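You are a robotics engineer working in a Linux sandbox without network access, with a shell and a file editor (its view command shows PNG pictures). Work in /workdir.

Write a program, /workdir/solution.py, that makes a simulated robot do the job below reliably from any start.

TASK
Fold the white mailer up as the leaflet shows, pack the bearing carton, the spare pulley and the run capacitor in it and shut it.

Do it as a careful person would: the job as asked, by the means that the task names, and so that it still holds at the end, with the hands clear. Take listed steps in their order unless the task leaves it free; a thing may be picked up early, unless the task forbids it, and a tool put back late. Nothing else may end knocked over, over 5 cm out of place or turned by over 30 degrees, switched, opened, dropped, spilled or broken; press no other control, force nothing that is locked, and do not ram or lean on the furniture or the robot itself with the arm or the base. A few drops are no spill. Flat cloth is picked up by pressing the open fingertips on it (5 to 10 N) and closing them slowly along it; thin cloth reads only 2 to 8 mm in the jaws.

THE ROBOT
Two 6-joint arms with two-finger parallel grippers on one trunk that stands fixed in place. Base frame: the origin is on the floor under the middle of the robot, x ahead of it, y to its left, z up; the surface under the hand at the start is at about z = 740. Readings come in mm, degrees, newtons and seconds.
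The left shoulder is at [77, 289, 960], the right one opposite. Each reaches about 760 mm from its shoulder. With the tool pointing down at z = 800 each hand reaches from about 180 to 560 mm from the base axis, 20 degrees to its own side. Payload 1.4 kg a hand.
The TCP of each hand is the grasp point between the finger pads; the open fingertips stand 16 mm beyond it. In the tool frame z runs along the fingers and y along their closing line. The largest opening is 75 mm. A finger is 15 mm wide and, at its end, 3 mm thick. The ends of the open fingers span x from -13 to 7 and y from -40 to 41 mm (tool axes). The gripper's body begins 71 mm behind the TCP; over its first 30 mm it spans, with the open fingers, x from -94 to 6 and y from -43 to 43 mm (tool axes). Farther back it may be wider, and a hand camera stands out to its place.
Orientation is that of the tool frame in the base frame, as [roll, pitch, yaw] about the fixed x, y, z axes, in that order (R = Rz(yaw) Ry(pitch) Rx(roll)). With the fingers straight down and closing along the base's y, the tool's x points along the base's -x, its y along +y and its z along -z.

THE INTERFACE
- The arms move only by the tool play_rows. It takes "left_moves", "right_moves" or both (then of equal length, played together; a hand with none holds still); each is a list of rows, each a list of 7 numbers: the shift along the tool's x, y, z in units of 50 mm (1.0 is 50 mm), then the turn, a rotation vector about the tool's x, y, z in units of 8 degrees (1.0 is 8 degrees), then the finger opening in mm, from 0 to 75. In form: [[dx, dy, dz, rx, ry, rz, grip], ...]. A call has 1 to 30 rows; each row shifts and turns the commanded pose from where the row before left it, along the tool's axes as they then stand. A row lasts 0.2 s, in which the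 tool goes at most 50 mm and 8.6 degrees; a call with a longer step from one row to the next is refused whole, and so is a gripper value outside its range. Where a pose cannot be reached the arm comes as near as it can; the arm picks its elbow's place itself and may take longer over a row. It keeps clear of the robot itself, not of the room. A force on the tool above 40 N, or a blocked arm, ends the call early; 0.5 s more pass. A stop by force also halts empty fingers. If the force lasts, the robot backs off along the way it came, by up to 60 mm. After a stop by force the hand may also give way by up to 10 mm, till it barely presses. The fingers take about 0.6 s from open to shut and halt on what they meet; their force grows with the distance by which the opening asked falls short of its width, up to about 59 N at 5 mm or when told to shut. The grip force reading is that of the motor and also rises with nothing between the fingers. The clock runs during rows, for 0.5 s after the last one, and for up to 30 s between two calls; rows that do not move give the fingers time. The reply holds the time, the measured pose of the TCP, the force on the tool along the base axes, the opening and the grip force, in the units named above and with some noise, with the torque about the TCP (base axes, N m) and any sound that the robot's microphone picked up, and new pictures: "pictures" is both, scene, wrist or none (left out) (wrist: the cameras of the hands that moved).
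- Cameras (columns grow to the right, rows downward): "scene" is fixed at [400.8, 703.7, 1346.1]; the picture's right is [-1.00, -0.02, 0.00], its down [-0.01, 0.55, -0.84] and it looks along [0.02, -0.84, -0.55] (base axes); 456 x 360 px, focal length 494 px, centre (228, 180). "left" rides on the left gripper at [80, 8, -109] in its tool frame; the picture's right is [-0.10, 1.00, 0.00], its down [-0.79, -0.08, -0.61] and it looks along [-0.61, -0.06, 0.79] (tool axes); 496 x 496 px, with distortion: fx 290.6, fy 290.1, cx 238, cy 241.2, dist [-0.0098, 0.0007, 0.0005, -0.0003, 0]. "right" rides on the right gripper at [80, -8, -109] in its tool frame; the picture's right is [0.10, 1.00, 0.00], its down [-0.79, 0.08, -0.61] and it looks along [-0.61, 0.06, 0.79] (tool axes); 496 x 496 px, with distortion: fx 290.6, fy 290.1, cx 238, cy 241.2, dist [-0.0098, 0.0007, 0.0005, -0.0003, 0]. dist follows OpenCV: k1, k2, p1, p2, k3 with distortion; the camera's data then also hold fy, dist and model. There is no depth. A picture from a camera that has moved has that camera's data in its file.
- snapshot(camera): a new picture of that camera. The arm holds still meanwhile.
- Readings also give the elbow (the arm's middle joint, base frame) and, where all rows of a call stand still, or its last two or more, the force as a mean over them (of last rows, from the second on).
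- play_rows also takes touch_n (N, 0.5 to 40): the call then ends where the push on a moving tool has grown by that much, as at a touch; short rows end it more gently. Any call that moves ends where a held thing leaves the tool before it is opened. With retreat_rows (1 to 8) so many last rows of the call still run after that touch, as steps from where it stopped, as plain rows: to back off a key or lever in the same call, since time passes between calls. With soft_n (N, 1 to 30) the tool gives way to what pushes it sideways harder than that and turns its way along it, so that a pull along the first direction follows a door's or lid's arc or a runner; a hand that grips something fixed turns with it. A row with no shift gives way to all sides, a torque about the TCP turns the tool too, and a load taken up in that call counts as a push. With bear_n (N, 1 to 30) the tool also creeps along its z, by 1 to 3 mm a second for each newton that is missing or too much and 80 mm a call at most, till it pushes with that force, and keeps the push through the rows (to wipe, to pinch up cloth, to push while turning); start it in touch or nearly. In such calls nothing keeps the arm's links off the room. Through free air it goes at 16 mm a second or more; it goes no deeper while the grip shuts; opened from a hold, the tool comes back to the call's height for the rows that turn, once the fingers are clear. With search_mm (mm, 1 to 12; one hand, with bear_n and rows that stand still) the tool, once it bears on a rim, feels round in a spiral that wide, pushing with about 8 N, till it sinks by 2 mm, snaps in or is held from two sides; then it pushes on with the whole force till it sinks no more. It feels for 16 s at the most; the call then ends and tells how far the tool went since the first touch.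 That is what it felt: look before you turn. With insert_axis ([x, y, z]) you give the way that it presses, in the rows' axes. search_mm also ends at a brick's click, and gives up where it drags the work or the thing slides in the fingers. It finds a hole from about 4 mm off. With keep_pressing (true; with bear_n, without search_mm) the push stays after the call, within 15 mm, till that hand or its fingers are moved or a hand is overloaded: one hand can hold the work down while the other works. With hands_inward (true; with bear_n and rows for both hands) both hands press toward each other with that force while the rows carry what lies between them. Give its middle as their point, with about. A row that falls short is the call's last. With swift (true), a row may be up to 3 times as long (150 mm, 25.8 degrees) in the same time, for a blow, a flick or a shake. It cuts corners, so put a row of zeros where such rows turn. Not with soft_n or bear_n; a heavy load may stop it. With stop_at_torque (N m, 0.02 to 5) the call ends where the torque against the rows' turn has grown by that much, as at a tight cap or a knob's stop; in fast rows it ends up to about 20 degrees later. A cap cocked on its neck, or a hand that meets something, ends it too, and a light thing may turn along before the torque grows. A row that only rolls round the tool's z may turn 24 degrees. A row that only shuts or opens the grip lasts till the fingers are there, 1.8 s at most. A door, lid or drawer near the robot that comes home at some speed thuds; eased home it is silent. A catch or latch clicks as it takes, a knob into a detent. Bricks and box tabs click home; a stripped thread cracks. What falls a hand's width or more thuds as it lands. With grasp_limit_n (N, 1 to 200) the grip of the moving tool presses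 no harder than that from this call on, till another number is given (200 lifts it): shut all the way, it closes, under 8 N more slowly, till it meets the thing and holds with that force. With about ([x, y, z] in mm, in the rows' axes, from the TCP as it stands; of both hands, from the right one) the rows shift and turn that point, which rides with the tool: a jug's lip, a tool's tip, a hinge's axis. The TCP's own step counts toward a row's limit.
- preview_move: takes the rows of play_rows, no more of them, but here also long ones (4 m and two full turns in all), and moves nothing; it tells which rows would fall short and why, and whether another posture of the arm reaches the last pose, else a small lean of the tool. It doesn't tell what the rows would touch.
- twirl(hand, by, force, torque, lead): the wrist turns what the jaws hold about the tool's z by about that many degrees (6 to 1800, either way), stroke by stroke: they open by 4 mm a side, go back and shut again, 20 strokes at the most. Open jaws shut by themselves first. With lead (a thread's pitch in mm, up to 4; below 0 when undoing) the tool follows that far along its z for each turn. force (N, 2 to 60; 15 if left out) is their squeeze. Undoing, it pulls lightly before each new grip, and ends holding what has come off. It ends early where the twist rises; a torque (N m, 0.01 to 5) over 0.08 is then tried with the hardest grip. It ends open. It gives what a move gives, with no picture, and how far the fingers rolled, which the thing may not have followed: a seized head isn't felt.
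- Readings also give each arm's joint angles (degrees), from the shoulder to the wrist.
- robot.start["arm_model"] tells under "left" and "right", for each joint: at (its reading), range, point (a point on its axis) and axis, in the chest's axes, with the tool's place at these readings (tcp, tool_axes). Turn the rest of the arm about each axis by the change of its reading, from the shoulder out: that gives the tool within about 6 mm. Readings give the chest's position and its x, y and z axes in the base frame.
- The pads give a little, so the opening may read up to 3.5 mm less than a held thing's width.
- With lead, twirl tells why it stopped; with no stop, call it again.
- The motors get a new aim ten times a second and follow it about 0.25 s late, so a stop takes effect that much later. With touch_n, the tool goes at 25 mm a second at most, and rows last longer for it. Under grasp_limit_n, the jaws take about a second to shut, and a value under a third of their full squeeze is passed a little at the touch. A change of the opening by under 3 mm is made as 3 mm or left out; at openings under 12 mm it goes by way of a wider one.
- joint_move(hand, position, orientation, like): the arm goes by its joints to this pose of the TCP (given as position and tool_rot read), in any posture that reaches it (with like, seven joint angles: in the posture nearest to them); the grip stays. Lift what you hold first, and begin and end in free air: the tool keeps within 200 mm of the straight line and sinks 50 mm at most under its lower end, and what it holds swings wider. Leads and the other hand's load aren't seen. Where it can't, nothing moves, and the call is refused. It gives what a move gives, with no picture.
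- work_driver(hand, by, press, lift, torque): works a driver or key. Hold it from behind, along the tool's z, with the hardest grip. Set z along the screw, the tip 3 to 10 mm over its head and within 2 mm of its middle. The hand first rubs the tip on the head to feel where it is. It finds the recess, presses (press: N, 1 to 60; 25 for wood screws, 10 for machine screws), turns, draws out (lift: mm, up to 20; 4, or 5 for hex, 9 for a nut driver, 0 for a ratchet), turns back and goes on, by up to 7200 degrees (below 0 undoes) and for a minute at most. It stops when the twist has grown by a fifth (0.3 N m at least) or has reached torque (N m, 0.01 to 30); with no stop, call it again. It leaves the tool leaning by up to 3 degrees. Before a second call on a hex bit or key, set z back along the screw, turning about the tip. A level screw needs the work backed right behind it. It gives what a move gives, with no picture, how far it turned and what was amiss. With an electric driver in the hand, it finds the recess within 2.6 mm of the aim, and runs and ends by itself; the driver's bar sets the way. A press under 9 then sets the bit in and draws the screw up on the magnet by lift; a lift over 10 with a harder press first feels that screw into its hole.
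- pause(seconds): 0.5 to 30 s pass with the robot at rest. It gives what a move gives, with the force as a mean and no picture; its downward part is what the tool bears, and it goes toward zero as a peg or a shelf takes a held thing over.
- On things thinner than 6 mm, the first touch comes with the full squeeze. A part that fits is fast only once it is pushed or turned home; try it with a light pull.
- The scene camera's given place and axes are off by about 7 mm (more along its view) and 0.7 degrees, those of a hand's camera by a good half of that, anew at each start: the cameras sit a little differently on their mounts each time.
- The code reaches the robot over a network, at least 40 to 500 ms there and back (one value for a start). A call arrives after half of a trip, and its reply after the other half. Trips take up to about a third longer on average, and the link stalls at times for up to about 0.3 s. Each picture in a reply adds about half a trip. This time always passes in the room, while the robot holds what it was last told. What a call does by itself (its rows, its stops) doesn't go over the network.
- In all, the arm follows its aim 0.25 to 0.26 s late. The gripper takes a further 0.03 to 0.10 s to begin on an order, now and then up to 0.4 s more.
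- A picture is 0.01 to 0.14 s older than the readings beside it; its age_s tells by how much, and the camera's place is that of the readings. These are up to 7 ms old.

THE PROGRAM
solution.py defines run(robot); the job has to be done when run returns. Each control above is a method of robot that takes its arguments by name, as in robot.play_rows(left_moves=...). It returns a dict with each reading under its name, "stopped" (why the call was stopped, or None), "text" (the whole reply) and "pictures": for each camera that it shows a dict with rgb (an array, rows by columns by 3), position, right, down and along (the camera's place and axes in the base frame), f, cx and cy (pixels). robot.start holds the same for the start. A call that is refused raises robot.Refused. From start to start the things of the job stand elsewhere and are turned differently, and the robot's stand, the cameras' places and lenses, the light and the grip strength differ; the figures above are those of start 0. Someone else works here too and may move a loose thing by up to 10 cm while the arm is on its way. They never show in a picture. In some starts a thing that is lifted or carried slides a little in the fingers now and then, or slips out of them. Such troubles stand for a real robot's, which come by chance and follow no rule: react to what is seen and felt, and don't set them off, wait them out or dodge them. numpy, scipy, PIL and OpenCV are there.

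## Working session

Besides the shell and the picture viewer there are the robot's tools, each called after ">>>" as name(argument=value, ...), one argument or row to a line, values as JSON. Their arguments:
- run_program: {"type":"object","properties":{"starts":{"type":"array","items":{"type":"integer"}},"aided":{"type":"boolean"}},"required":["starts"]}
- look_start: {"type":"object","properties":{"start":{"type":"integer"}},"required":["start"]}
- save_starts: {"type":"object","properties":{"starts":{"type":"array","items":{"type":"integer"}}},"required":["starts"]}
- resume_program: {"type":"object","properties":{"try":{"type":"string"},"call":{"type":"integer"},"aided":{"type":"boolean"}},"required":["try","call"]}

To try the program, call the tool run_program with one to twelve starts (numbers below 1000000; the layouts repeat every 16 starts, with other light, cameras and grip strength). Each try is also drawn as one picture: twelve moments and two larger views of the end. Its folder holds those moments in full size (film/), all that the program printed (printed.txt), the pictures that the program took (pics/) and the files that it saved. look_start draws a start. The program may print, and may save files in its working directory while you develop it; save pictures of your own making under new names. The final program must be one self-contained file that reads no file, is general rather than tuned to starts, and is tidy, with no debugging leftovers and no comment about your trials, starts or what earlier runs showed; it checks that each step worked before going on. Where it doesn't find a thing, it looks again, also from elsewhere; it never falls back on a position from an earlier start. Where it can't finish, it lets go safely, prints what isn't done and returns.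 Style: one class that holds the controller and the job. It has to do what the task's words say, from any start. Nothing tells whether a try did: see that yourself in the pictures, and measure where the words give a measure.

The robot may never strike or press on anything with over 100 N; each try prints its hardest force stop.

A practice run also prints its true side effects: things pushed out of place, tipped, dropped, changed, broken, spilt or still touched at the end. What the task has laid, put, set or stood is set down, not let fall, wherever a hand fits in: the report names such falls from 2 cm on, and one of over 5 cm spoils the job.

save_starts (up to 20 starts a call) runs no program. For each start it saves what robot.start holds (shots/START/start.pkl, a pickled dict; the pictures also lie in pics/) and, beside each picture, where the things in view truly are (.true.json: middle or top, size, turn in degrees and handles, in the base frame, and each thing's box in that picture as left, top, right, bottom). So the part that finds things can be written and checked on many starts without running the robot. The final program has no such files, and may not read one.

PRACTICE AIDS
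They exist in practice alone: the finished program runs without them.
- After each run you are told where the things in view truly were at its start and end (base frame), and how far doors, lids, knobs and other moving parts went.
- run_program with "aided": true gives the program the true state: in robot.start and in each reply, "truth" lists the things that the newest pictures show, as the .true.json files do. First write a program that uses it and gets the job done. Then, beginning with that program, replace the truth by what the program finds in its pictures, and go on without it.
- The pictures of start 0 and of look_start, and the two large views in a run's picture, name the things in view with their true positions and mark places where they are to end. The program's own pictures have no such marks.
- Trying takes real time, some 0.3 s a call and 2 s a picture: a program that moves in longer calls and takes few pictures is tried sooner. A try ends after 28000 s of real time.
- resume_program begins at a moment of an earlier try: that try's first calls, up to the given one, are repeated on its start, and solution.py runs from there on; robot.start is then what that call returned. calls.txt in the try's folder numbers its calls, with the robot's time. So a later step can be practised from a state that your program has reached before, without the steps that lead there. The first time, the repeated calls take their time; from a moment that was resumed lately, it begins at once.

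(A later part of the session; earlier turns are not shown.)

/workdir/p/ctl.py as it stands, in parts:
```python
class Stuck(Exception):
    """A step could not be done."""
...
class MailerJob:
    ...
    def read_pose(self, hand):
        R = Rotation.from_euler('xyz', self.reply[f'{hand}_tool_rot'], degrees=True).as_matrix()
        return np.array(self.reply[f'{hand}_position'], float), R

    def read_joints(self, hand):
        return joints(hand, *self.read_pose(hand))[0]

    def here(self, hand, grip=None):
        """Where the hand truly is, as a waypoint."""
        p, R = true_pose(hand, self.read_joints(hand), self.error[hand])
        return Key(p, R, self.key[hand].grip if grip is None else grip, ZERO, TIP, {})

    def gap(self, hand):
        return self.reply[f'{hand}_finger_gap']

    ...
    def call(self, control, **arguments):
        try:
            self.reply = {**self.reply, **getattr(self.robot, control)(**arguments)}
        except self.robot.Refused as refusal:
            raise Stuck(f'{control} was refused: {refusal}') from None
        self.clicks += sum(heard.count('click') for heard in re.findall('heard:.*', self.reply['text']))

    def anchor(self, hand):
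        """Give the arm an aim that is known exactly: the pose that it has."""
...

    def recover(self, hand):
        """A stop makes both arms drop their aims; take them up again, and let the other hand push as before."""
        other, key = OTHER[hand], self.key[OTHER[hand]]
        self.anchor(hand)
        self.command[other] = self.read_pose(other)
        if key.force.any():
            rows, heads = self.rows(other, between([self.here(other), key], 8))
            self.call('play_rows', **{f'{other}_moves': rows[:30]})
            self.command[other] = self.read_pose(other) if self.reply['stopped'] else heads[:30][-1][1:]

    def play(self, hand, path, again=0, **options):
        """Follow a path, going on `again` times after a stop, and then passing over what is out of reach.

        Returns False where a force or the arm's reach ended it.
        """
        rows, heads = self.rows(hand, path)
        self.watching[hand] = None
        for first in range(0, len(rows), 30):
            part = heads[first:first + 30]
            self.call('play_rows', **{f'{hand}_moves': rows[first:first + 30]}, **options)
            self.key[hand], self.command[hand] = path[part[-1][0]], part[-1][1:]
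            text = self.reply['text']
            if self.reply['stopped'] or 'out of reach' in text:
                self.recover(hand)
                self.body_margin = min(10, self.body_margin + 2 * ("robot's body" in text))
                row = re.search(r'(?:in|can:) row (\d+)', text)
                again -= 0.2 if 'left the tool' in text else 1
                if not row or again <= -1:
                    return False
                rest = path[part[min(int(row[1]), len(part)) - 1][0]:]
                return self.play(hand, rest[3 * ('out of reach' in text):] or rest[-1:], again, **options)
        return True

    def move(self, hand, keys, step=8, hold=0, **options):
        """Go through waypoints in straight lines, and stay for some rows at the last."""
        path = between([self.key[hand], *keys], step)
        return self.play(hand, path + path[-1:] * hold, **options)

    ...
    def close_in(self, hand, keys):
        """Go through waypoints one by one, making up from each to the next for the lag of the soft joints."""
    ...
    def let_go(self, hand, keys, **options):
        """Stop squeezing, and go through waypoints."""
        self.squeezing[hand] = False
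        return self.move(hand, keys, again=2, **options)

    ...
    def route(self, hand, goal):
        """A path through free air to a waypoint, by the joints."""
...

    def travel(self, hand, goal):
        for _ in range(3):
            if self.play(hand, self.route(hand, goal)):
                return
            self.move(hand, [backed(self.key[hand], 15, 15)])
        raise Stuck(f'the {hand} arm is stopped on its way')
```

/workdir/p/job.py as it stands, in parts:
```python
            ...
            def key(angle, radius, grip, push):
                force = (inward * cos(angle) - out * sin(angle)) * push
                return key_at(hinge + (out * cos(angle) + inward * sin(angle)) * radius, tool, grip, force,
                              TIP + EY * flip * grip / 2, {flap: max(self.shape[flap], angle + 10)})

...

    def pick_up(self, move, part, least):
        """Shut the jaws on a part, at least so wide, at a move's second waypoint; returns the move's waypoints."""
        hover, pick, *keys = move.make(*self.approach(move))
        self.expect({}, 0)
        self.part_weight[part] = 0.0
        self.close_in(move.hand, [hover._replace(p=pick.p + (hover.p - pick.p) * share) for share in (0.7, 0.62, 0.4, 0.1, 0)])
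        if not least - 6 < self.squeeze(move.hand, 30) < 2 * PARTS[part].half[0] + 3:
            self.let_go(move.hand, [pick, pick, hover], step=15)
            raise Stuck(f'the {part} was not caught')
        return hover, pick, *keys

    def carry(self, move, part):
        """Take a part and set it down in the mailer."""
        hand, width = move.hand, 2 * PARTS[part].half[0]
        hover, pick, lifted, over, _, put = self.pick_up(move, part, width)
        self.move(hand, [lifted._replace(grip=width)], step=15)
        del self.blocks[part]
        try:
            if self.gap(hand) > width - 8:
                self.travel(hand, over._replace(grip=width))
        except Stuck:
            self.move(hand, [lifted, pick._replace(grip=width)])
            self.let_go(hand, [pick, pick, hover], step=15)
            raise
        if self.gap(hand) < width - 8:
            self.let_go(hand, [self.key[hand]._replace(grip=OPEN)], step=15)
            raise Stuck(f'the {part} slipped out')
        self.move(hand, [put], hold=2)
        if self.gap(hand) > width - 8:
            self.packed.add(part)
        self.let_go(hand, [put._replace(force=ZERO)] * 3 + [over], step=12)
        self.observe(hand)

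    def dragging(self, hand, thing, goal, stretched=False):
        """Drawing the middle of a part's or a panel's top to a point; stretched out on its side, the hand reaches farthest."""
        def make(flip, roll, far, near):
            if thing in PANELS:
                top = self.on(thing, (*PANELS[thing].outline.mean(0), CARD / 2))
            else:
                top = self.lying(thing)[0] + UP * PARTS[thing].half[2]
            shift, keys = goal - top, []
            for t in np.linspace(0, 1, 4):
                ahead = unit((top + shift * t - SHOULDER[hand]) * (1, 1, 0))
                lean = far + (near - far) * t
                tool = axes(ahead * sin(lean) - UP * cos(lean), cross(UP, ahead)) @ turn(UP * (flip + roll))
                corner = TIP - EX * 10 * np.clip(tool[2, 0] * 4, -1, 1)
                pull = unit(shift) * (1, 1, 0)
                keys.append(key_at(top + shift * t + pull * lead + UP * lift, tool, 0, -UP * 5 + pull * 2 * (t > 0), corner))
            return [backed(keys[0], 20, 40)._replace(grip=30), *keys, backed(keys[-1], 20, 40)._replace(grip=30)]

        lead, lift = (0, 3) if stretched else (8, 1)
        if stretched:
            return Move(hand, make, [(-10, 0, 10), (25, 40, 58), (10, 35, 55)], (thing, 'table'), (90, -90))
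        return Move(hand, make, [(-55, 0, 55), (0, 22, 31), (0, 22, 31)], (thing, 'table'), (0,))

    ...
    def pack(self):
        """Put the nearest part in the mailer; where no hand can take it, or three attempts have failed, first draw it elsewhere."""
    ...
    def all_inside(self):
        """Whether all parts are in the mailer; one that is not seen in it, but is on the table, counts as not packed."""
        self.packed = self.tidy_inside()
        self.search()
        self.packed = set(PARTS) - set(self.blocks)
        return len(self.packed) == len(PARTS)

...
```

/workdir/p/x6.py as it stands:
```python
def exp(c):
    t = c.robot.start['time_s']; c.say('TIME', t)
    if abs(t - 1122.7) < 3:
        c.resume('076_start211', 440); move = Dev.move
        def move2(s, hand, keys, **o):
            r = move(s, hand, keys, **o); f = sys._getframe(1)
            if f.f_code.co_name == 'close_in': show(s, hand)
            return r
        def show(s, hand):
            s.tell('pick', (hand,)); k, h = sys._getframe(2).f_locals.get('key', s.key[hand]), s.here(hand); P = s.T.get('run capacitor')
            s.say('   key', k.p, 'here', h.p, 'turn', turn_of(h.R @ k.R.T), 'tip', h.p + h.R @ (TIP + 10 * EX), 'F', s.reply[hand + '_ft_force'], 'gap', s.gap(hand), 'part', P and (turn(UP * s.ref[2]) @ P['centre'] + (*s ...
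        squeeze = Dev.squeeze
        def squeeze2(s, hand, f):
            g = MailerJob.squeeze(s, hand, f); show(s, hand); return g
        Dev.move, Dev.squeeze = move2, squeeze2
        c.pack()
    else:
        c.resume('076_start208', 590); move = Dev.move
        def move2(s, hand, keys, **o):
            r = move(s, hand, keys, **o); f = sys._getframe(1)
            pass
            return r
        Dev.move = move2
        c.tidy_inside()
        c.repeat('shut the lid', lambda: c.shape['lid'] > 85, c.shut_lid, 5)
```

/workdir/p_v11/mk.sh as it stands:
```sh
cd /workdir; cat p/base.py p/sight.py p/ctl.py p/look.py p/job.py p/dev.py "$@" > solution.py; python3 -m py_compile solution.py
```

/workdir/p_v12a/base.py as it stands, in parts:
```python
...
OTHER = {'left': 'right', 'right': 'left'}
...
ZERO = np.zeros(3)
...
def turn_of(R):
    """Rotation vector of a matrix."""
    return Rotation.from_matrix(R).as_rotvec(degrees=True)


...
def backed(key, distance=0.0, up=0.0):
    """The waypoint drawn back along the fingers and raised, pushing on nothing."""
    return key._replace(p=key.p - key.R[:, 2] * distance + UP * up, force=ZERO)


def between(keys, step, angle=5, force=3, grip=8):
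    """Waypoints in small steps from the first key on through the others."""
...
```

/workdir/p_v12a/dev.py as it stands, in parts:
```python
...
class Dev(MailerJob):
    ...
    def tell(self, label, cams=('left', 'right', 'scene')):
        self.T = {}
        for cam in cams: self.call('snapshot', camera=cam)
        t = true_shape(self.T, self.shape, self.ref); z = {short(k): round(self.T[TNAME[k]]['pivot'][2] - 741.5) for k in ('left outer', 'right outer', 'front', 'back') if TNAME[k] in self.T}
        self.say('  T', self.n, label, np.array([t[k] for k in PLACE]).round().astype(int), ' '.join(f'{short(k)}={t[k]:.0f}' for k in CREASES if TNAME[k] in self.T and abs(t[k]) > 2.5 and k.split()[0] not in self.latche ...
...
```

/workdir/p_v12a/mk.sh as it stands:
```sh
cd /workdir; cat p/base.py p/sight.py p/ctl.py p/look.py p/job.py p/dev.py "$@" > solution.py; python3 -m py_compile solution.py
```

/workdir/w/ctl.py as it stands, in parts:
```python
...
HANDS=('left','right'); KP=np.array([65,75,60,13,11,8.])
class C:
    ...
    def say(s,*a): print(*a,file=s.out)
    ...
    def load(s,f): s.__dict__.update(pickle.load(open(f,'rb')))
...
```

>>> resume_program(
  try="076_start211",
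  call=440,
  aided=true,
)

```text
start 211: the program ran to its end; ended at 1175 s after 27 calls; force stops 0; side effects: none; picture: runs/081_start211/film.png
truly, at the start (base frame, mm): white mailer middle [400.0, -198.0, 741.0], turned -119.0 degrees; bearing carton middle [587.0, 159.0, 749.0], turned -116.0 degrees; white mailer inside top [403.0, -200.0, 743.0], turned -119.0 degrees; spare pulley middle [696.0, -112.0, 749.0], turned -81.0 degrees; run capacitor middle [488.0, 90.0, 750.0], turned 167.0 degrees; white mailer right front ear middle [265.0, -256.0, 741.0], turned to -0.0 degrees (shut 90.0, open 0.0); white mailer right outer wall middle [339.0, -307.0, 741.0], turned to -0.0 degrees (shut 90.0, open 0.0); white mailer front wall middle [321.0, -154.0, 741.0], turned to 0.0 degrees (shut 90.0, open 0.0); white mailer right wall top middle [322.0, -338.0, 741.0], turned to 0.0 degrees (shut 90.0, open 0.0); white mailer right inner wall middle [305.0, -368.0, 741.0], turned to 0.0 degrees (shut 90.0, open 0.0); white mailer right back ear middle [421.0, -343.0, 741.0], turned to 0.0 degrees (shut 90.0, open 0.0); white mailer back wall middle [479.0, -242.0, 741.0], turned to -0.0 degrees (shut 90.0, open 0.0); white mailer left front ear middle [378.0, -53.0, 741.0], turned to -0.0 degrees (shut 90.0, open 0.0); white mailer left outer wall middle [460.0, -89.0, 741.0], turned to -0.0 degrees (shut 90.0, open 0.0); white mailer right lid wing middle [506.0, -378.0, 741.0], turned to 0.0 degrees (shut 90.0, open 0.0); white mailer left back ear middle [534.0, -140.0, 741.0], turned to 0.0 degrees (shut 90.0, open 0.0)
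truly, at the end (base frame, mm): white mailer middle [369.0, -152.0, 741.0], turned -97.0 degrees; bearing carton middle [587.0, 159.0, 749.0], turned -116.0 degrees; white mailer inside top [373.0, -153.0, 743.0], turned -97.0 degrees; spare pulley middle [634.0, -112.0, 749.0], turned -81.0 degrees; run capacitor middle [343.0, -183.0, 753.0], turned 89.0 degrees; white mailer right wall top middle [357.0, -242.0, 804.0], turned to 93.3 degrees (shut 90.0, open 0.0); white mailer front wall middle [311.0, -145.0, 773.0], turned to 90.5 degrees (shut 90.0, open 0.0); white mailer right inner wall middle [358.0, -238.0, 773.0], turned to 86.0 degrees (shut 90.0, open 0.0); white mailer right outer wall middle [357.0, -245.0, 773.0], turned to 89.6 degrees (shut 90.0, open 0.0); white mailer lid middle [429.0, -160.0, 862.0], turned to -0.3 degrees (shut 90.0, open 0.0); white mailer right back ear middle [390.0, -246.0, 772.0], turned to 89.5 degrees (shut 90.0, open 0.0); white mailer back wall middle [428.0, -160.0, 773.0], turned to 89.4 degrees (shut 90.0, open 0.0); white mailer right lid wing middle [415.0, -265.0, 863.0], turned to 0.3 degrees (shut 90.0, open 0.0); white mailer left wall top middle [380.0, -63.0, 804.0], turned to 93.0 degrees (shut 90.0, open 0.0); white mailer left inner wall middle [380.0, -67.0, 773.0], turned to 86.4 degrees (shut 90.0, open 0.0); white mailer left outer wall middle [381.0, -60.0, 773.0], turned to 89.6 degrees (shut 90.0, open 0.0)
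truly, parts that move: white mailer right front ear turns from 90 (shut) to 0 (open) degrees: -0 at the start, -0 to 89.5 on the way, 89.5 at the end; white mailer right outer wall turns from 90 (shut) to 0 (open) degrees: -0 at the start, -0 to 89.6 on the way, 89.6 at the end; white mailer front wall turns from 90 (shut) to 0 (open) degrees: 0 at the start, 0 to 90.5 on the way, 90.5 at the end; white mailer right wall top turns from 90 (shut) to 0 (open) degrees: 0 at the start, 0 to 93.5 on the way, 93.3 at the end; white mailer right inner wall turns from 90 (shut) to 0 (open) degrees: 0 at the start, 0 to 86 on the way, 86 at the end; white mailer right back ear turns from 90 (shut) to 0 (open) degrees: 0 at the start, 0 to 89.5 on the way, 89.5 at the end; white mailer back wall turns from 90 (shut) to 0 (open) degrees: -0 at the start, -0 to 89.4 on the way, 89.4 at the end; white mailer left front ear turns from 90 (shut) to 0 (open) degrees: -0 at the start, -0 to -0 on the way, -0 at the end
```

```bash
cd /workdir; cut -c1-330 runs/081_start211/out.txt | grep -v "^  T "
```

```text
TIME 1122.7
  plan r carrying q7 gap2 (0, -1) [28. -1.]
# 446 r 3 [ 388 -155  -94] front=89 back=89   
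   key [483.8  70.2 817.2] here [463.   67.7 790.9] turn [-0.2  5.5  0.1] tip [462.   68.6 773.5] F [0.4, 0.4, 0.2] gap 75.0 part (array([491.8,  81.2, 750. ]), 146.0) est [494.1  86.1 750. ] [ 40.5  59.6 -30.6  36.9  13.6 -15.8]
   key [484.6  71.4 810.8] here [479.7  70.9 799.9] turn [-0.3  1.7  0.2] tip [479.8  71.8 782.5] F [-0.9, 0.4, -1.2] gap 75.0 part (array([491.8,  81.2, 750. ]), 146.0) est [494.1  86.1 750. ] [ 40.4  60.  -33.1  36.2  11.2 -17. ]
   key [486.8  74.8 793.1] here [486.7  76.3 790.4] turn [ 0.3 -0.4  0.1] tip [487.5  77.4 772.9] F [0.4, -0.6, 0.1] gap 75.0 part (array([491.8,  81.2, 750. ]), 146.0) est [494.1  86.1 750. ] [ 40.6  61.2 -32.6  32.6  10.3 -17.1]
   key [489.8  79.5 769. ] here [486.2  77.9 763.9] turn [-0.2  0.2  0.3] tip [486.8  78.8 746.4] F [0.1, -0.9, -0.2] gap 75.0 part (array([491.8,  81.2, 750. ]), 146.0) est [494.1  86.1 750. ] [ 40.8  64.5 -33.2  30.5  10.3 -17. ]
   key [490.9  81.  760.9] here [489.2  80.4 760.6] turn [-0.   0.  -0.3] tip [489.9  81.4 743.2] F [-1.6, -1.7, 1.3] gap 75.0 part (array([491.8,  81.2, 750. ]), 146.0) est [494.1  86.1 750. ] [ 40.8  65.7 -34.8  30.6  10.  -16.4]
   key [514.4  83.5 785.9] here [491.2  82.  760.4] turn [-0.1  5.1  0.3] tip [492.   83.1 743. ] F [-0.2, -0.1, 2.2] gap 47.6 part (array([491.8,  82.2, 750. ]), 146.0) est [494.1  86.1 750. ] [ 40.9  65.9 -34.9  30.    9.9 -16.5]
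# 467 r 2 [ 370 -157  -97] front=90 back=89  bea? 
END 467 55s, in calls 49s
```

```bash
cd /workdir; python3 - <<'E'
s=open('p/job.py').read()
old="""        self.move(hand, [put], hold=2)
        if self.gap(hand) > width - 8:
            self.packed.add(part)
        self.let_go(hand, [put._replace(force=ZERO)] * 3 + [over], step=12)
"""
new="""        self.close_in(hand, [*(backed(put, 0, height) for height in (72, 58, 25)), put])
        if self.gap(hand) > width - 8:
            self.packed.add(part)
        down = self.key[hand]._replace(force=ZERO)
        self.let_go(hand, [down] * 3 + [backed(down, 0, 40), over], step=12)
"""
assert old in s; s=s.replace(old,new)
open('p/job.py','w').write(s)
s=open('p/x6.py').read()
s=s.replace("'est', s.blocks['run capacitor'][0], s.read_joints(hand))",")").replace("        c.pack()\n","        c.pack(); c.pack(); c.pack(); c.all_inside()\n").replace("s.tell('pick', (hand,)); ","")
open('p/x6.py','w').write(s)
E
sh p/mk.sh p/x6.py; (python3 w/dryall.py "range(2)" > w/dry.txt 2>&1 &)
```

```text
(no output)
```

>>> resume_program(
  try="076_start211",
  call=440,
  aided=true,
)

```text
start 211: the program ran to its end; ended at 1301 s after 71 calls; force stops 0; side effects: sk box lid is still touched; picture: runs/082_start211/film.png
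truly, at the start (base frame, mm): white mailer middle [400.0, -198.0, 741.0], turned -119.0 degrees; bearing carton middle [587.0, 159.0, 749.0], turned -116.0 degrees; white mailer inside top [403.0, -200.0, 743.0], turned -119.0 degrees; spare pulley middle [696.0, -112.0, 749.0], turned -81.0 degrees; run capacitor middle [488.0, 90.0, 750.0], turned 167.0 degrees; white mailer right front ear middle [265.0, -256.0, 741.0], turned to -0.0 degrees (shut 90.0, open 0.0); white mailer right outer wall middle [339.0, -307.0, 741.0], turned to -0.0 degrees (shut 90.0, open 0.0); white mailer front wall middle [321.0, -154.0, 741.0], turned to 0.0 degrees (shut 90.0, open 0.0); white mailer right wall top middle [322.0, -338.0, 741.0], turned to 0.0 degrees (shut 90.0, open 0.0); white mailer right inner wall middle [305.0, -368.0, 741.0], turned to 0.0 degrees (shut 90.0, open 0.0); white mailer right back ear middle [421.0, -343.0, 741.0], turned to 0.0 degrees (shut 90.0, open 0.0); white mailer back wall middle [479.0, -242.0, 741.0], turned to -0.0 degrees (shut 90.0, open 0.0); white mailer left front ear middle [378.0, -53.0, 741.0], turned to -0.0 degrees (shut 90.0, open 0.0); white mailer left outer wall middle [460.0, -89.0, 741.0], turned to -0.0 degrees (shut 90.0, open 0.0); white mailer right lid wing middle [506.0, -378.0, 741.0], turned to 0.0 degrees (shut 90.0, open 0.0); white mailer left back ear middle [534.0, -140.0, 741.0], turned to 0.0 degrees (shut 90.0, open 0.0)
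truly, at the end (base frame, mm): white mailer middle [624.0, -102.0, 742.0], turned -8.0 degrees; bearing carton middle [581.0, -113.0, 752.0], turned -6.0 degrees; white mailer inside top [624.0, -98.0, 743.0], turned -8.0 degrees; spare pulley middle [675.0, 4.0, 749.0], turned -40.0 degrees; run capacitor middle [648.0, -139.0, 753.0], turned 175.0 degrees; white mailer lid middle [624.0, -100.0, 815.0], turned to 78.7 degrees (shut 90.0, open 0.0); white mailer tuck flap middle [612.0, -183.0, 831.0], turned to -0.7 degrees (shut 90.0, open 0.0); white mailer front wall middle [615.0, -160.0, 773.0], turned to 89.8 degrees (shut 90.0, open 0.0); white mailer right wall top middle [713.0, -115.0, 804.0], turned to 94.9 degrees (shut 90.0, open 0.0); white mailer left wall top middle [534.0, -89.0, 804.0], turned to 94.9 degrees (shut 90.0, open 0.0); white mailer back wall middle [632.0, -44.0, 773.0], turned to 90.5 degrees (shut 90.0, open 0.0); white mailer right lid wing middle [727.0, -114.0, 823.0], turned to -18.8 degrees (shut 90.0, open 0.0); white mailer right inner wall middle [709.0, -114.0, 773.0], turned to 84.7 degrees (shut 90.0, open 0.0); white mailer left lid wing middle [521.0, -84.0, 823.0], turned to -18.7 degrees (shut 90.0, open 0.0); white mailer right front ear middle [708.0, -147.0, 772.0], turned to 89.5 degrees (shut 90.0, open 0.0); white mailer left inner wall middle [538.0, -89.0, 773.0], turned to 84.9 degrees (shut 90.0, open 0.0)
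truly, parts that move: white mailer right front ear turns from 90 (shut) to 0 (open) degrees: -0 at the start, -0 to 89.5 on the way, 89.5 at the end; white mailer right outer wall turns from 90 (shut) to 0 (open) degrees: -0 at the start, -0 to 89.6 on the way, 89.6 at the end; white mailer front wall turns from 90 (shut) to 0 (open) degrees: 0 at the start, 0 to 89.8 on the way, 89.8 at the end; white mailer right wall top turns from 90 (shut) to 0 (open) degrees: 0 at the start, 0 to 94.9 on the way, 94.9 at the end; white mailer right inner wall turns from 90 (shut) to 0 (open) degrees: 0 at the start, 0 to 85.9 on the way, 84.7 at the end; white mailer right back ear turns from 90 (shut) to 0 (open) degrees: 0 at the start, 0 to 89.5 on the way, 89.5 at the end; white mailer back wall turns from 90 (shut) to 0 (open) degrees: -0 at the start, -0 to 91.1 on the way, 90.5 at the end; white mailer left front ear turns from 90 (shut) to 0 (open) degrees: -0 at the start, -0 to 89.5 on the way, 89.5 at the end
```

```bash
cd /workdir; cut -c1-150 runs/082_start211/out.txt | grep -v "^  T "; cut -c1-300 w/dry.txt
```

```text
TIME 1122.7
  plan r carrying q7 gap2 (0, -1) [28. -1.]
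# 446 r 3 [ 388 -155  -94] front=89 back=89   
   key [485.   69.7 817.2] here [464.1  66.7 790.3] turn [-0.3  5.5  0.2] tip [463.2  67.5 772.9] F [-0.2, -0.1, 0.2] gap 75.0 part (array([491.8,  81
   key [485.8  70.9 810.8] here [481.9  71.8 802.4] turn [-0.1  1.4  0.4] tip [482.2  72.8 784.9] F [-0.5, 0.3, 0.4] gap 75.0 part (array([491.8,  81.
   key [488.2  74.2 793.1] here [486.9  74.2 788.3] turn [ 0.   0.1 -0.2] tip [487.6  75.2 770.9] F [0.0, -0.5, 0.9] gap 75.0 part (array([491.8,  81.
   key [491.5  78.7 769. ] here [488.7  77.8 764.1] turn [-0.   0.  -0.2] tip [489.4  78.7 746.7] F [-1.8, -2.3, 0.9] gap 75.0 part (array([491.8,  81
   key [492.6  80.2 760.9] here [490.2  80.2 760.5] turn [ 0.1 -0.1  0.1] tip [491.   81.2 743.1] F [-1.5, -1.7, 2.8] gap 75.0 part (array([491.8,  81
   key [515.7  82.7 785.9] here [491.9  82.  760.6] turn [0.1 5.  0.4] tip [492.8  83.1 743.1] F [-0.2, 0.3, 1.9] gap 47.6 part (array([491.8,  81.2, 
   key [ 359.5 -185.7  835.9] here [ 342.1 -189.3  821.2] turn [-0.2  6.   0.7] tip [ 341.3 -189.4  803.7] F [0.4, -1.1, 0.6] gap 47.6 part (array([49
   key [ 359.5 -185.7  821.9] here [ 355.  -186.1  817. ] turn [-0.2  1.2 -0.1] tip [ 355.6 -186.3  799.5] F [0.4, 0.0, -1.0] gap 47.6 part (array([49
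   key [ 359.5 -185.7  788.9] here [ 355.7 -186.   787.8] turn [ 0.   0.2 -0.1] tip [ 356.6 -186.   770.4] F [-0.2, 0.4, -1.0] gap 47.6 part (array([4
   key [ 359.5 -185.7  763.9] here [ 352.9 -187.5  762.4] turn [-0.5  0.7  0.2] tip [ 353.8 -187.8  745. ] F [-0.2, -1.5, 3.2] gap 47.6 part (array([4
# 464 r 2 [ 385 -155  -94] front=89 back=89  bea? 
  SEARCH 467 ['bea'] 2 
  plan l carrying q7 gap0 (270, -1) [23. -1.]
# 474 l 3 [ 385 -155  -94] front=89 back=89   
   key [575.6 162.5 818.2] here [577.4 162.7 822.4] turn [ 0.2 -0.4 -0.2] tip [577.3 162.9 805. ] F [1.7, -0.5, 0.1] gap 75.0 part (array([ 354.1, -18
   key [576.7 161.9 811.7] here [576.1 161.8 813. ] turn [ 0.2 -0.   0.1] tip [575.9 161.9 795.5] F [-0.6, 0.7, 0.1] gap 75.0 part (array([ 354.1, -18
   key [579.8 160.4 793.7] here [578.3 160.7 792.4] turn [-0.2  0.6  0.1] tip [578.  160.8 774.9] F [-1.8, 1.1, -0.3] gap 75.0 part (array([ 354.1, -1
   key [583.9 158.2 769.1] here [584.7 158.3 768.1] turn [-0.2  0.1 -0.1] tip [584.5 158.4 750.6] F [-0.5, -0.1, 0.7] gap 75.0 part (array([ 354.1, -1
   key [585.3 157.5 761. ] here [586.1 157.9 760.4] turn [ 0.2 -0.1 -0.1] tip [585.9 158.  742.9] F [-3.4, 1.3, 0.5] gap 75.0 part (array([ 354.1, -18
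   key [585.  157.1 758.5] here [587.  157.2 760.8] turn [-0.1 -0.2 -0.1] tip [587.  157.2 743.3] F [-0.2, 0.2, 0.1] gap 49.5 part (array([ 354.1, -18
   key [ 372.6 -120.   836. ] here [ 372.5 -119.7  838. ] turn [-0.1  0.3  0.2] tip [ 372.1 -119.7  820.5] F [0.9, 0.1, -0.2] gap 49.5 part (array([ 3
   key [ 372.6 -120.   822. ] here [ 372.1 -118.9  820.8] turn [ 0.   0.2 -0.1] tip [ 371.7 -118.9  803.3] F [0.5, -0.5, -0.8] gap 49.5 part (array([ 
   key [ 372.6 -120.   789. ] here [ 372.5 -120.4  788.4] turn [ 0.1  0.2 -0.2] tip [ 372.  -120.4  770.9] F [0.9, -1.9, -0.3] gap 49.5 part (array([ 
   key [ 372.6 -120.   764. ] here [ 370.4 -115.7  763.9] turn [ 0.9  0.5 -0.1] tip [ 369.8 -115.4  746.4] F [-3.3, 3.6, 3.2] gap 49.5 part (array([ 3
# 491 l 2 [ 384 -154  -95] front=89 back=89   
  plan r carrying q7 gap2 (135, -1) [35. 11.]
# 501 r 4 [ 442 -228  -65] front=89 back=89 lid=47 tuck=6 !! x:-33 y:45 yaw:-25 lid:-5 rw:10  
   key [ 622.5 -130.5  815. ] here [ 624.4 -136.1  824.7] turn [ 0.1 -0.5 -0.6] tip [ 627.  -133.7  807.6] F [-3.6, -2.9, 10.9] gap 75.0 part (array([
   key [ 623.8 -129.2  808.8] here [ 630.7 -130.1  823.5] turn [ 1.2 -1.8 -0.4] tip [ 633.6 -127.3  806.5] F [-4.1, -4.1, 12.9] gap 75.0 part (array([
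   key [ 627.4 -125.6  791.7] here [ 643.8 -118.1  821.6] turn [ 3.2 -4.   0.3] tip [ 647.4 -114.7  804.8] F [-4.6, -4.5, 16.5] gap 75.0 part (array([
   key [ 632.3 -120.8  768.4] here [ 646.5 -115.6  819.5] turn [ 2.6 -3.5  0.4] tip [ 650.  -112.4  802.7] F [-5.8, -6.2, 23.6] gap 75.0 part (array([
   key [ 633.9 -119.1  760.6] here [ 646.4 -115.   819. ] turn [ 2.3 -3.3  0.3] tip [ 649.8 -111.8  802.1] F [-6.4, -6.9, 25.4] gap 75.0 part (array([
TXT 508 stopped in row 1 (right hand): the arm was blocked (hand on something outside); the commanded pose is now the measured one
   key [661.4 -85.  830.7] here [667.9 -82.2 839.9] turn [ 0.9 -1.8  0.4] tip [673.3 -77.9 823.8] F [-0.2, -0.3, 0.5] gap 0.0 part (array([ 432.9, -28
STUCK the spare pulley was not caught
END 511 246s, in calls 221s
1 ok 383 drag s 549>615 drag r 691>658 drag r 658>518HOP slide[364,-180,-140] slide[372,-165,-88] slide[396,-135,-96] | 
0 ok 358 drag s 597>648 drag s 648>545HOP slide[388,-135,-96] drag r 634>498 | r:overbending2
```

```bash
cd /workdir; grep -c "out of reach" runs/076_*/out.txt; python3 - <<'E'
s=open('p/job.py').read(); o=open('p_v12a/job.py').read()
a,b="    def pick_up(self","    def dragging(self"
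s=s.replace(s[s.index(a):s.index(b)],o[o.index(a):o.index(b)])
open('p/job.py','w').write(s)
s=open('p_v12a/ctl.py').read()
old=s[s.index("    def recover(self"):s.index("    def play(self")]
new='''    def astray(self, hand):
        """Whether a free hand lies so far off its waypoint that the arm's aim cannot be what it is thought to be."""
        key, reached = self.key[hand], self.here(hand)
        return np.linalg.norm(reached.p - key.p) > 15 or np.linalg.norm(turn_of(reached.R @ key.R.T)) > 2.8

    def recover(self, hand):
        """Take up an arm's aim again.  A stop makes both arms drop theirs; then let the other hand push as before."""
        other, key, stopped = OTHER[hand], self.key[OTHER[hand]], self.reply['stopped']
        self.anchor(hand)
        if stopped:
            self.command[other] = self.read_pose(other)
        if stopped and key.force.any():
            rows, heads = self.rows(other, between([self.here(other), key], 8))
            self.call('play_rows', **{f'{other}_moves': rows[:30]})
            self.command[other] = self.read_pose(other) if self.reply['stopped'] else heads[:30][-1][1:]

'''
s=s.replace(old,new)
old=s[s.index("    def travel(self"):]
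new='''    def travel(self, hand, goal):
        """Go to a waypoint through free air, with an aim that is sure."""
        for attempt in range(4):
            if self.astray(hand):
                self.anchor(hand)
            if not self.play(hand, self.route(hand, goal)):
                self.move(hand, [backed(self.key[hand], 15, 15)])
            elif attempt or not self.astray(hand):
                return
        raise Stuck(f'the {hand} arm is stopped on its way')
'''
s=s.replace(old,new); open('p/ctl.py','w').write(s)
s=open('p/x6.py').read()
s=s.replace("f.f_code.co_name == 'close_in'","f.f_code.co_name in ('pick_up', 'carry')").replace("c.pack(); c.pack(); c.pack(); c.all_inside()","c.pack()")
s=s.replace("    t = c.robot","    anchor = Dev.anchor\n    def anchor2(s, hand): s.say('ANCHOR', s.n, hand, s.here(hand).p - s.key[hand].p, turn_of(s.here(hand).R @ s.key[hand].R.T)); anchor(s, hand)\n    Dev.anchor = anchor2\n    t = c.robot").replace("k, h = sys._getframe(2).f_locals.get('key', s.key[hand]), ","k, h = s.key[hand], ")
open('p/x6.py','w').write(s)
E
sh p/mk.sh p/x6.py
python3 - <<'E'
import sys,pickle,glob,numpy as np
sys.path.insert(0,'/workdir'); from solution import *
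for run in sorted(glob.glob('runs/076_start*')):
    E=[]
    for f in sorted(glob.glob(run+'/st*.pkl'),key=lambda f:int(f.split('/st')[-1][:-4]))[::3]:
        pass
    for f in sorted(glob.glob(run+'/ob*.pkl'),key=lambda f:int(f.split('/ob')[-1][:-4]))[:75:2]:
        d=pickle.load(open(f,'rb')); a=d['pics'][0]['arms']; k=d['before']['key']
        for h in HANDS:
            if not d['before']['squeezing'][h]: E.append((np.linalg.norm(a[h][0]-k[h][0]),np.linalg.norm(turn_of(a[h][1]@k[h][1].T))))
    E=np.array(E); print(run,len(E),np.percentile(E,(50,90,100),axis=0).T.round(1).tolist(),((E[:,0]>15)|(E[:,1]>2.8)).sum())
E
```

```text
runs/076_start208/out.txt:0
runs/076_start209/out.txt:2
runs/076_start211/out.txt:5
runs/076_start212/out.txt:0
runs/076_start213/out.txt:0
runs/076_start214/out.txt:0
runs/076_start216/out.txt:0
runs/076_start217/out.txt:0
runs/076_start218/out.txt:0
runs/076_start220/out.txt:0
runs/076_start221/out.txt:0
runs/076_start223/out.txt:0
runs/076_start208 72 [[2.4, 3.9, 4.7], [0.3, 0.5, 1.5]] 0
runs/076_start209 73 [[2.4, 5.5, 6.6], [0.4, 0.7, 1.6]] 0
runs/076_start211 73 [[2.6, 6.2, 35.2], [0.5, 4.6, 6.0]] 8
runs/076_start212 76 [[3.4, 6.1, 7.6], [0.4, 0.6, 1.0]] 0
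runs/076_start213 72 [[1.8, 4.3, 9.8], [0.4, 1.2, 1.6]] 0
runs/076_start214 72 [[2.0, 4.0, 6.2], [0.4, 0.6, 1.7]] 0
runs/076_start216 71 [[2.0, 4.1, 5.5], [0.4, 0.7, 1.0]] 0
runs/076_start217 68 [[2.2, 3.9, 6.4], [0.4, 0.7, 1.6]] 0
runs/076_start218 59 [[1.7, 2.8, 5.3], [0.3, 0.5, 0.7]] 0
runs/076_start220 76 [[2.4, 5.0, 8.5], [0.4, 0.7, 0.9]] 0
runs/076_start221 62 [[1.9, 3.1, 4.2], [0.4, 0.6, 2.1]] 0
runs/076_start223 73 [[1.8, 3.1, 4.4], [0.4, 0.7, 1.6]] 0
```

>>> resume_program(
  try="076_start211",
  call=440,
  aided=true,
)

```text
start 211: the program ran to its end; ended at 1157 s after 14 calls; force stops 0; side effects: none; picture: runs/083_start211/film.png
truly, at the start (base frame, mm): white mailer middle [400.0, -198.0, 741.0], turned -119.0 degrees; bearing carton middle [587.0, 159.0, 749.0], turned -116.0 degrees; white mailer inside top [403.0, -200.0, 743.0], turned -119.0 degrees; spare pulley middle [696.0, -112.0, 749.0], turned -81.0 degrees; run capacitor middle [488.0, 90.0, 750.0], turned 167.0 degrees; white mailer right front ear middle [265.0, -256.0, 741.0], turned to -0.0 degrees (shut 90.0, open 0.0); white mailer right outer wall middle [339.0, -307.0, 741.0], turned to -0.0 degrees (shut 90.0, open 0.0); white mailer front wall middle [321.0, -154.0, 741.0], turned to 0.0 degrees (shut 90.0, open 0.0); white mailer right wall top middle [322.0, -338.0, 741.0], turned to 0.0 degrees (shut 90.0, open 0.0); white mailer right inner wall middle [305.0, -368.0, 741.0], turned to 0.0 degrees (shut 90.0, open 0.0); white mailer right back ear middle [421.0, -343.0, 741.0], turned to 0.0 degrees (shut 90.0, open 0.0); white mailer back wall middle [479.0, -242.0, 741.0], turned to -0.0 degrees (shut 90.0, open 0.0); white mailer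 left front ear middle [378.0, -53.0, 741.0], turned to -0.0 degrees (shut 90.0, open 0.0); white mailer left outer wall middle [460.0, -89.0, 741.0], turned to -0.0 degrees (shut 90.0, open 0.0); white mailer right lid wing middle [506.0, -378.0, 741.0], turned to 0.0 degrees (shut 90.0, open 0.0); white mailer left back ear middle [534.0, -140.0, 741.0], turned to 0.0 degrees (shut 90.0, open 0.0)
truly, at the end (base frame, mm): white mailer middle [385.0, -152.0, 741.0], turned -93.0 degrees; bearing carton middle [587.0, 159.0, 749.0], turned -116.0 degrees; white mailer inside top [389.0, -152.0, 743.0], turned -93.0 degrees; spare pulley middle [634.0, -112.0, 749.0], turned -81.0 degrees; run capacitor middle [358.0, -186.0, 753.0], turned 88.0 degrees; white mailer right wall top middle [380.0, -242.0, 804.0], turned to 93.5 degrees (shut 90.0, open 0.0); white mailer front wall middle [326.0, -149.0, 773.0], turned to 89.3 degrees (shut 90.0, open 0.0); white mailer lid middle [446.0, -155.0, 862.0], turned to -0.3 degrees (shut 90.0, open 0.0); white mailer right inner wall middle [381.0, -238.0, 773.0], turned to 85.9 degrees (shut 90.0, open 0.0); white mailer right front ear middle [347.0, -240.0, 772.0], turned to 89.5 degrees (shut 90.0, open 0.0); white mailer right outer wall middle [380.0, -245.0, 773.0], turned to 89.6 degrees (shut 90.0, open 0.0); white mailer right back ear middle [414.0, -244.0, 772.0], turned to 89.5 degrees (shut 90.0, open 0.0); white mailer right lid wing middle [440.0, -260.0, 863.0], turned to 0.3 degrees (shut 90.0, open 0.0); white mailer back wall middle [445.0, -155.0, 773.0], turned to 89.3 degrees (shut 90.0, open 0.0); white mailer left wall top middle [390.0, -62.0, 804.0], turned to 93.1 degrees (shut 90.0, open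 0.0); white mailer tuck flap middle [447.0, -155.0, 947.0], turned to -0.0 degrees (shut 90.0, open 0.0)
truly, parts that move: white mailer right front ear turns from 90 (shut) to 0 (open) degrees: -0 at the start, -0 to 89.5 on the way, 89.5 at the end; white mailer right outer wall turns from 90 (shut) to 0 (open) degrees: -0 at the start, -0 to 89.6 on the way, 89.6 at the end; white mailer front wall turns from 90 (shut) to 0 (open) degrees: 0 at the start, 0 to 89.3 on the way, 89.3 at the end; white mailer right wall top turns from 90 (shut) to 0 (open) degrees: 0 at the start, 0 to 93.5 on the way, 93.5 at the end; white mailer right inner wall turns from 90 (shut) to 0 (open) degrees: 0 at the start, 0 to 85.9 on the way, 85.9 at the end; white mailer right back ear turns from 90 (shut) to 0 (open) degrees: 0 at the start, 0 to 89.5 on the way, 89.5 at the end; white mailer back wall turns from 90 (shut) to 0 (open) degrees: -0 at the start, -0 to 89.3 on the way, 89.3 at the end; white mailer left front ear turns from 90 (shut) to 0 (open) degrees: -0 at the start, -0 to -0 on the way, -0 at the end
```

```bash
cd /workdir; cut -c1-150 runs/083_start211/out.txt | grep -v "^  T "
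```

```text
TIME 1122.7
  plan r carrying q7 gap2 (0, -1) [28. -1.]
ANCHOR 440 right [  3.5  -0.1 -12.7] [-0.5  6.   0.8]
# 444 r 2 [ 388 -156  -94] front=89 back=89   
   key [492.6  80.2 760.9] here [492.9  78.6 761.8] turn [-0.   0.  -0.1] tip [493.6  79.5 744.4] F [-0.4, -0.8, -0.1] gap 75.0 part (array([491.8,  8
   key [492.6  80.2 760.9] here [492.8  78.7 761.1] turn [-0.1 -0.   0.1] tip [493.5  79.7 743.7] F [-1.8, -0.4, 1.0] gap 47.4 part (array([491.8,  81
   key [492.6  80.2 850.9] here [490.8  77.6 843.3] turn [-0.5  0.5  0.1] tip [491.3  78.4 825.9] F [3.0, 2.3, -0.6] gap 47.4 part (array([491.8,  81.
   key [ 362.4 -186.5  763.9] here [ 357.3 -189.1  763. ] turn [-0.4  1.   0.1] tip [ 358.1 -189.3  745.5] F [0.2, -0.1, 1.9] gap 47.4 part (array([49
# 454 r 2 [ 386 -156  -93] front=89 back=89   
END 454 41s, in calls 37s
```

```bash
cd /workdir; sed -i 's/reached.p - key.p) > 15 or np.linalg.norm(turn_of(reached.R @ key.R.T)) > 2.8/reached.p - key.p) > 13 or np.linalg.norm(turn_of(reached.R @ key.R.T)) > 2.4/' p/ctl.py; sed -i 's/c.shut_lid, 5)/c.shut_lid, 0) if 0 else None/' p/x6.py; sh p/mk.sh p/x6.py; (python3 w/dryall.py "range(2,4)" > w/dry.txt 2>&1 &)
```

```text
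(no output)
```

>>> resume_program(
  try="076_start208",
  call=590,
  aided=true,
)

```text
start 208: the program ran to its end; ended at 1473 s after 3 calls; force stops 0; side effects: none; picture: runs/084_start208/film.png
truly, at the start (base frame, mm): white mailer middle [374.0, -138.0, 741.0], turned -129.0 degrees; bearing carton middle [509.0, 118.0, 749.0], turned 107.0 degrees; white mailer inside top [377.0, -140.0, 743.0], turned -129.0 degrees; spare pulley middle [564.0, -58.0, 749.0], turned -30.0 degrees; run capacitor middle [620.0, 89.0, 750.0], turned -49.0 degrees; white mailer front wall middle [304.0, -81.0, 741.0], turned to 0.0 degrees (shut 90.0, open 0.0); white mailer right front ear middle [232.0, -172.0, 741.0], turned to -0.0 degrees (shut 90.0, open 0.0); white mailer right outer wall middle [296.0, -235.0, 741.0], turned to -0.0 degrees (shut 90.0, open 0.0); white mailer right wall top middle [274.0, -262.0, 741.0], turned to 0.0 degrees (shut 90.0, open 0.0); white mailer right inner wall middle [252.0, -289.0, 741.0], turned to 0.0 degrees (shut 90.0, open 0.0); white mailer back wall middle [445.0, -195.0, 741.0], turned to -0.0 degrees (shut 90.0, open 0.0); white mailer right back ear middle [371.0, -284.0, 741.0], turned to 0.0 degrees (shut 90.0, open 0.0); white mailer left front ear middle [378.0, 9.0, 741.0], turned to -0.0 degrees (shut 90.0, open 0.0); white mailer left outer wall middle [453.0, -40.0, 741.0], turned to -0.0 degrees (shut 90.0, open 0.0); white mailer left wall top middle [475.0, -13.0, 741.0], turned to 0.0 degrees (shut 90.0, open 0.0); white mailer left back ear middle [517.0, -103.0, 741.0], turned to 0.0 degrees (shut 90.0, open 0.0)
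truly, at the end (base frame, mm): white mailer middle [424.0, -151.0, 741.0], turned -94.0 degrees; bearing carton middle [395.0, -115.0, 752.0], turned 176.0 degrees; white mailer inside top [428.0, -151.0, 743.0], turned -94.0 degrees; spare pulley middle [436.0, -172.0, 752.0], turned 13.0 degrees; run capacitor middle [386.0, -191.0, 753.0], turned -101.0 degrees; white mailer tuck flap middle [412.0, -150.0, 922.0], turned to 42.6 degrees (shut 90.0, open 0.0); white mailer right lid wing middle [432.0, -232.0, 849.0], turned to 94.2 degrees (shut 90.0, open 0.0); white mailer right wall top middle [417.0, -241.0, 804.0], turned to 93.8 degrees (shut 90.0, open 0.0); white mailer lid middle [459.0, -154.0, 858.0], turned to 21.2 degrees (shut 90.0, open 0.0); white mailer right front ear middle [385.0, -239.0, 772.0], turned to 89.5 degrees (shut 90.0, open 0.0); white mailer front wall middle [365.0, -147.0, 773.0], turned to 89.6 degrees (shut 90.0, open 0.0); white mailer right inner wall middle [418.0, -237.0, 773.0], turned to 85.5 degrees (shut 90.0, open 0.0); white mailer right outer wall middle [417.0, -245.0, 773.0], turned to 89.6 degrees (shut 90.0, open 0.0); white mailer left lid wing middle [443.0, -71.0, 849.0], turned to 90.8 degrees (shut 90.0, open 0.0); white mailer back wall middle [482.0, -155.0, 773.0], turned to 91.2 degrees (shut 90.0, open 0.0); white mailer left wall top middle [430.0, -61.0, 804.0], turned to 92.5 degrees (shut 90.0, open 0.0)
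truly, parts that move: white mailer front wall turns from 90 (shut) to 0 (open) degrees: 0 at the start, 0 to 89.6 on the way, 89.6 at the end; white mailer right front ear turns from 90 (shut) to 0 (open) degrees: -0 at the start, -0 to 89.5 on the way, 89.5 at the end; white mailer right outer wall turns from 90 (shut) to 0 (open) degrees: -0 at the start, -0 to 89.6 on the way, 89.6 at the end; white mailer right wall top turns from 90 (shut) to 0 (open) degrees: 0 at the start, 0 to 93.8 on the way, 93.8 at the end; white mailer right inner wall turns from 90 (shut) to 0 (open) degrees: 0 at the start, 0 to 85.5 on the way, 85.5 at the end; white mailer back wall turns from 90 (shut) to 0 (open) degrees: -0 at the start, -0 to 91.2 on the way, 91.2 at the end; white mailer right back ear turns from 90 (shut) to 0 (open) degrees: 0 at the start, 0 to 0 on the way, 0 at the end; white mailer left front ear turns from 90 (shut) to 0 (open) degrees: -0 at the start, -0 to 89.5 on the way, 89.5 at the end
```

```bash
cd /workdir; cut -c1-200 runs/084_start208/out.txt | grep -v "^  T "; cut -c1-200 w/dry.txt
```

```text
TIME 1470.9
  INSIDE 593 {'spa': [16, 18], 'run': [35, -19]} true {'bea': [-34, -31, 10], 'spa': [20, 14, 10], 'run': [42, -35, 11]}
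END 593 4s, in calls 4s
2 ok 338 drag b 537>623 slide[364,-180,-140] drag s 656>495HOP slide[388,-150,-96] | 
3 ok 334 drag s 696>650 drag s 650>604 slide[364,-165,-136] slide[372,-150,-92] | 
```

```bash
cd /workdir; sh p/mkfinal.sh; cat p/mkfinal.sh; cp -r p p_v12; cp solution.py solution_v12.py; python3 -c "import solution; print(solution.run)"; grep -n "close_in\|pickle\|open(" solution.py
```

```text
cd /workdir; { cat p/base.py p/sight.py p/ctl.py p/look.py p/job.py; printf '\n\ndef run(robot):\n    MailerJob(robot).run()\n'; } > solution.py; python3 -m py_compile solution.py
<function run at 0x7f45deea2ac0>
```

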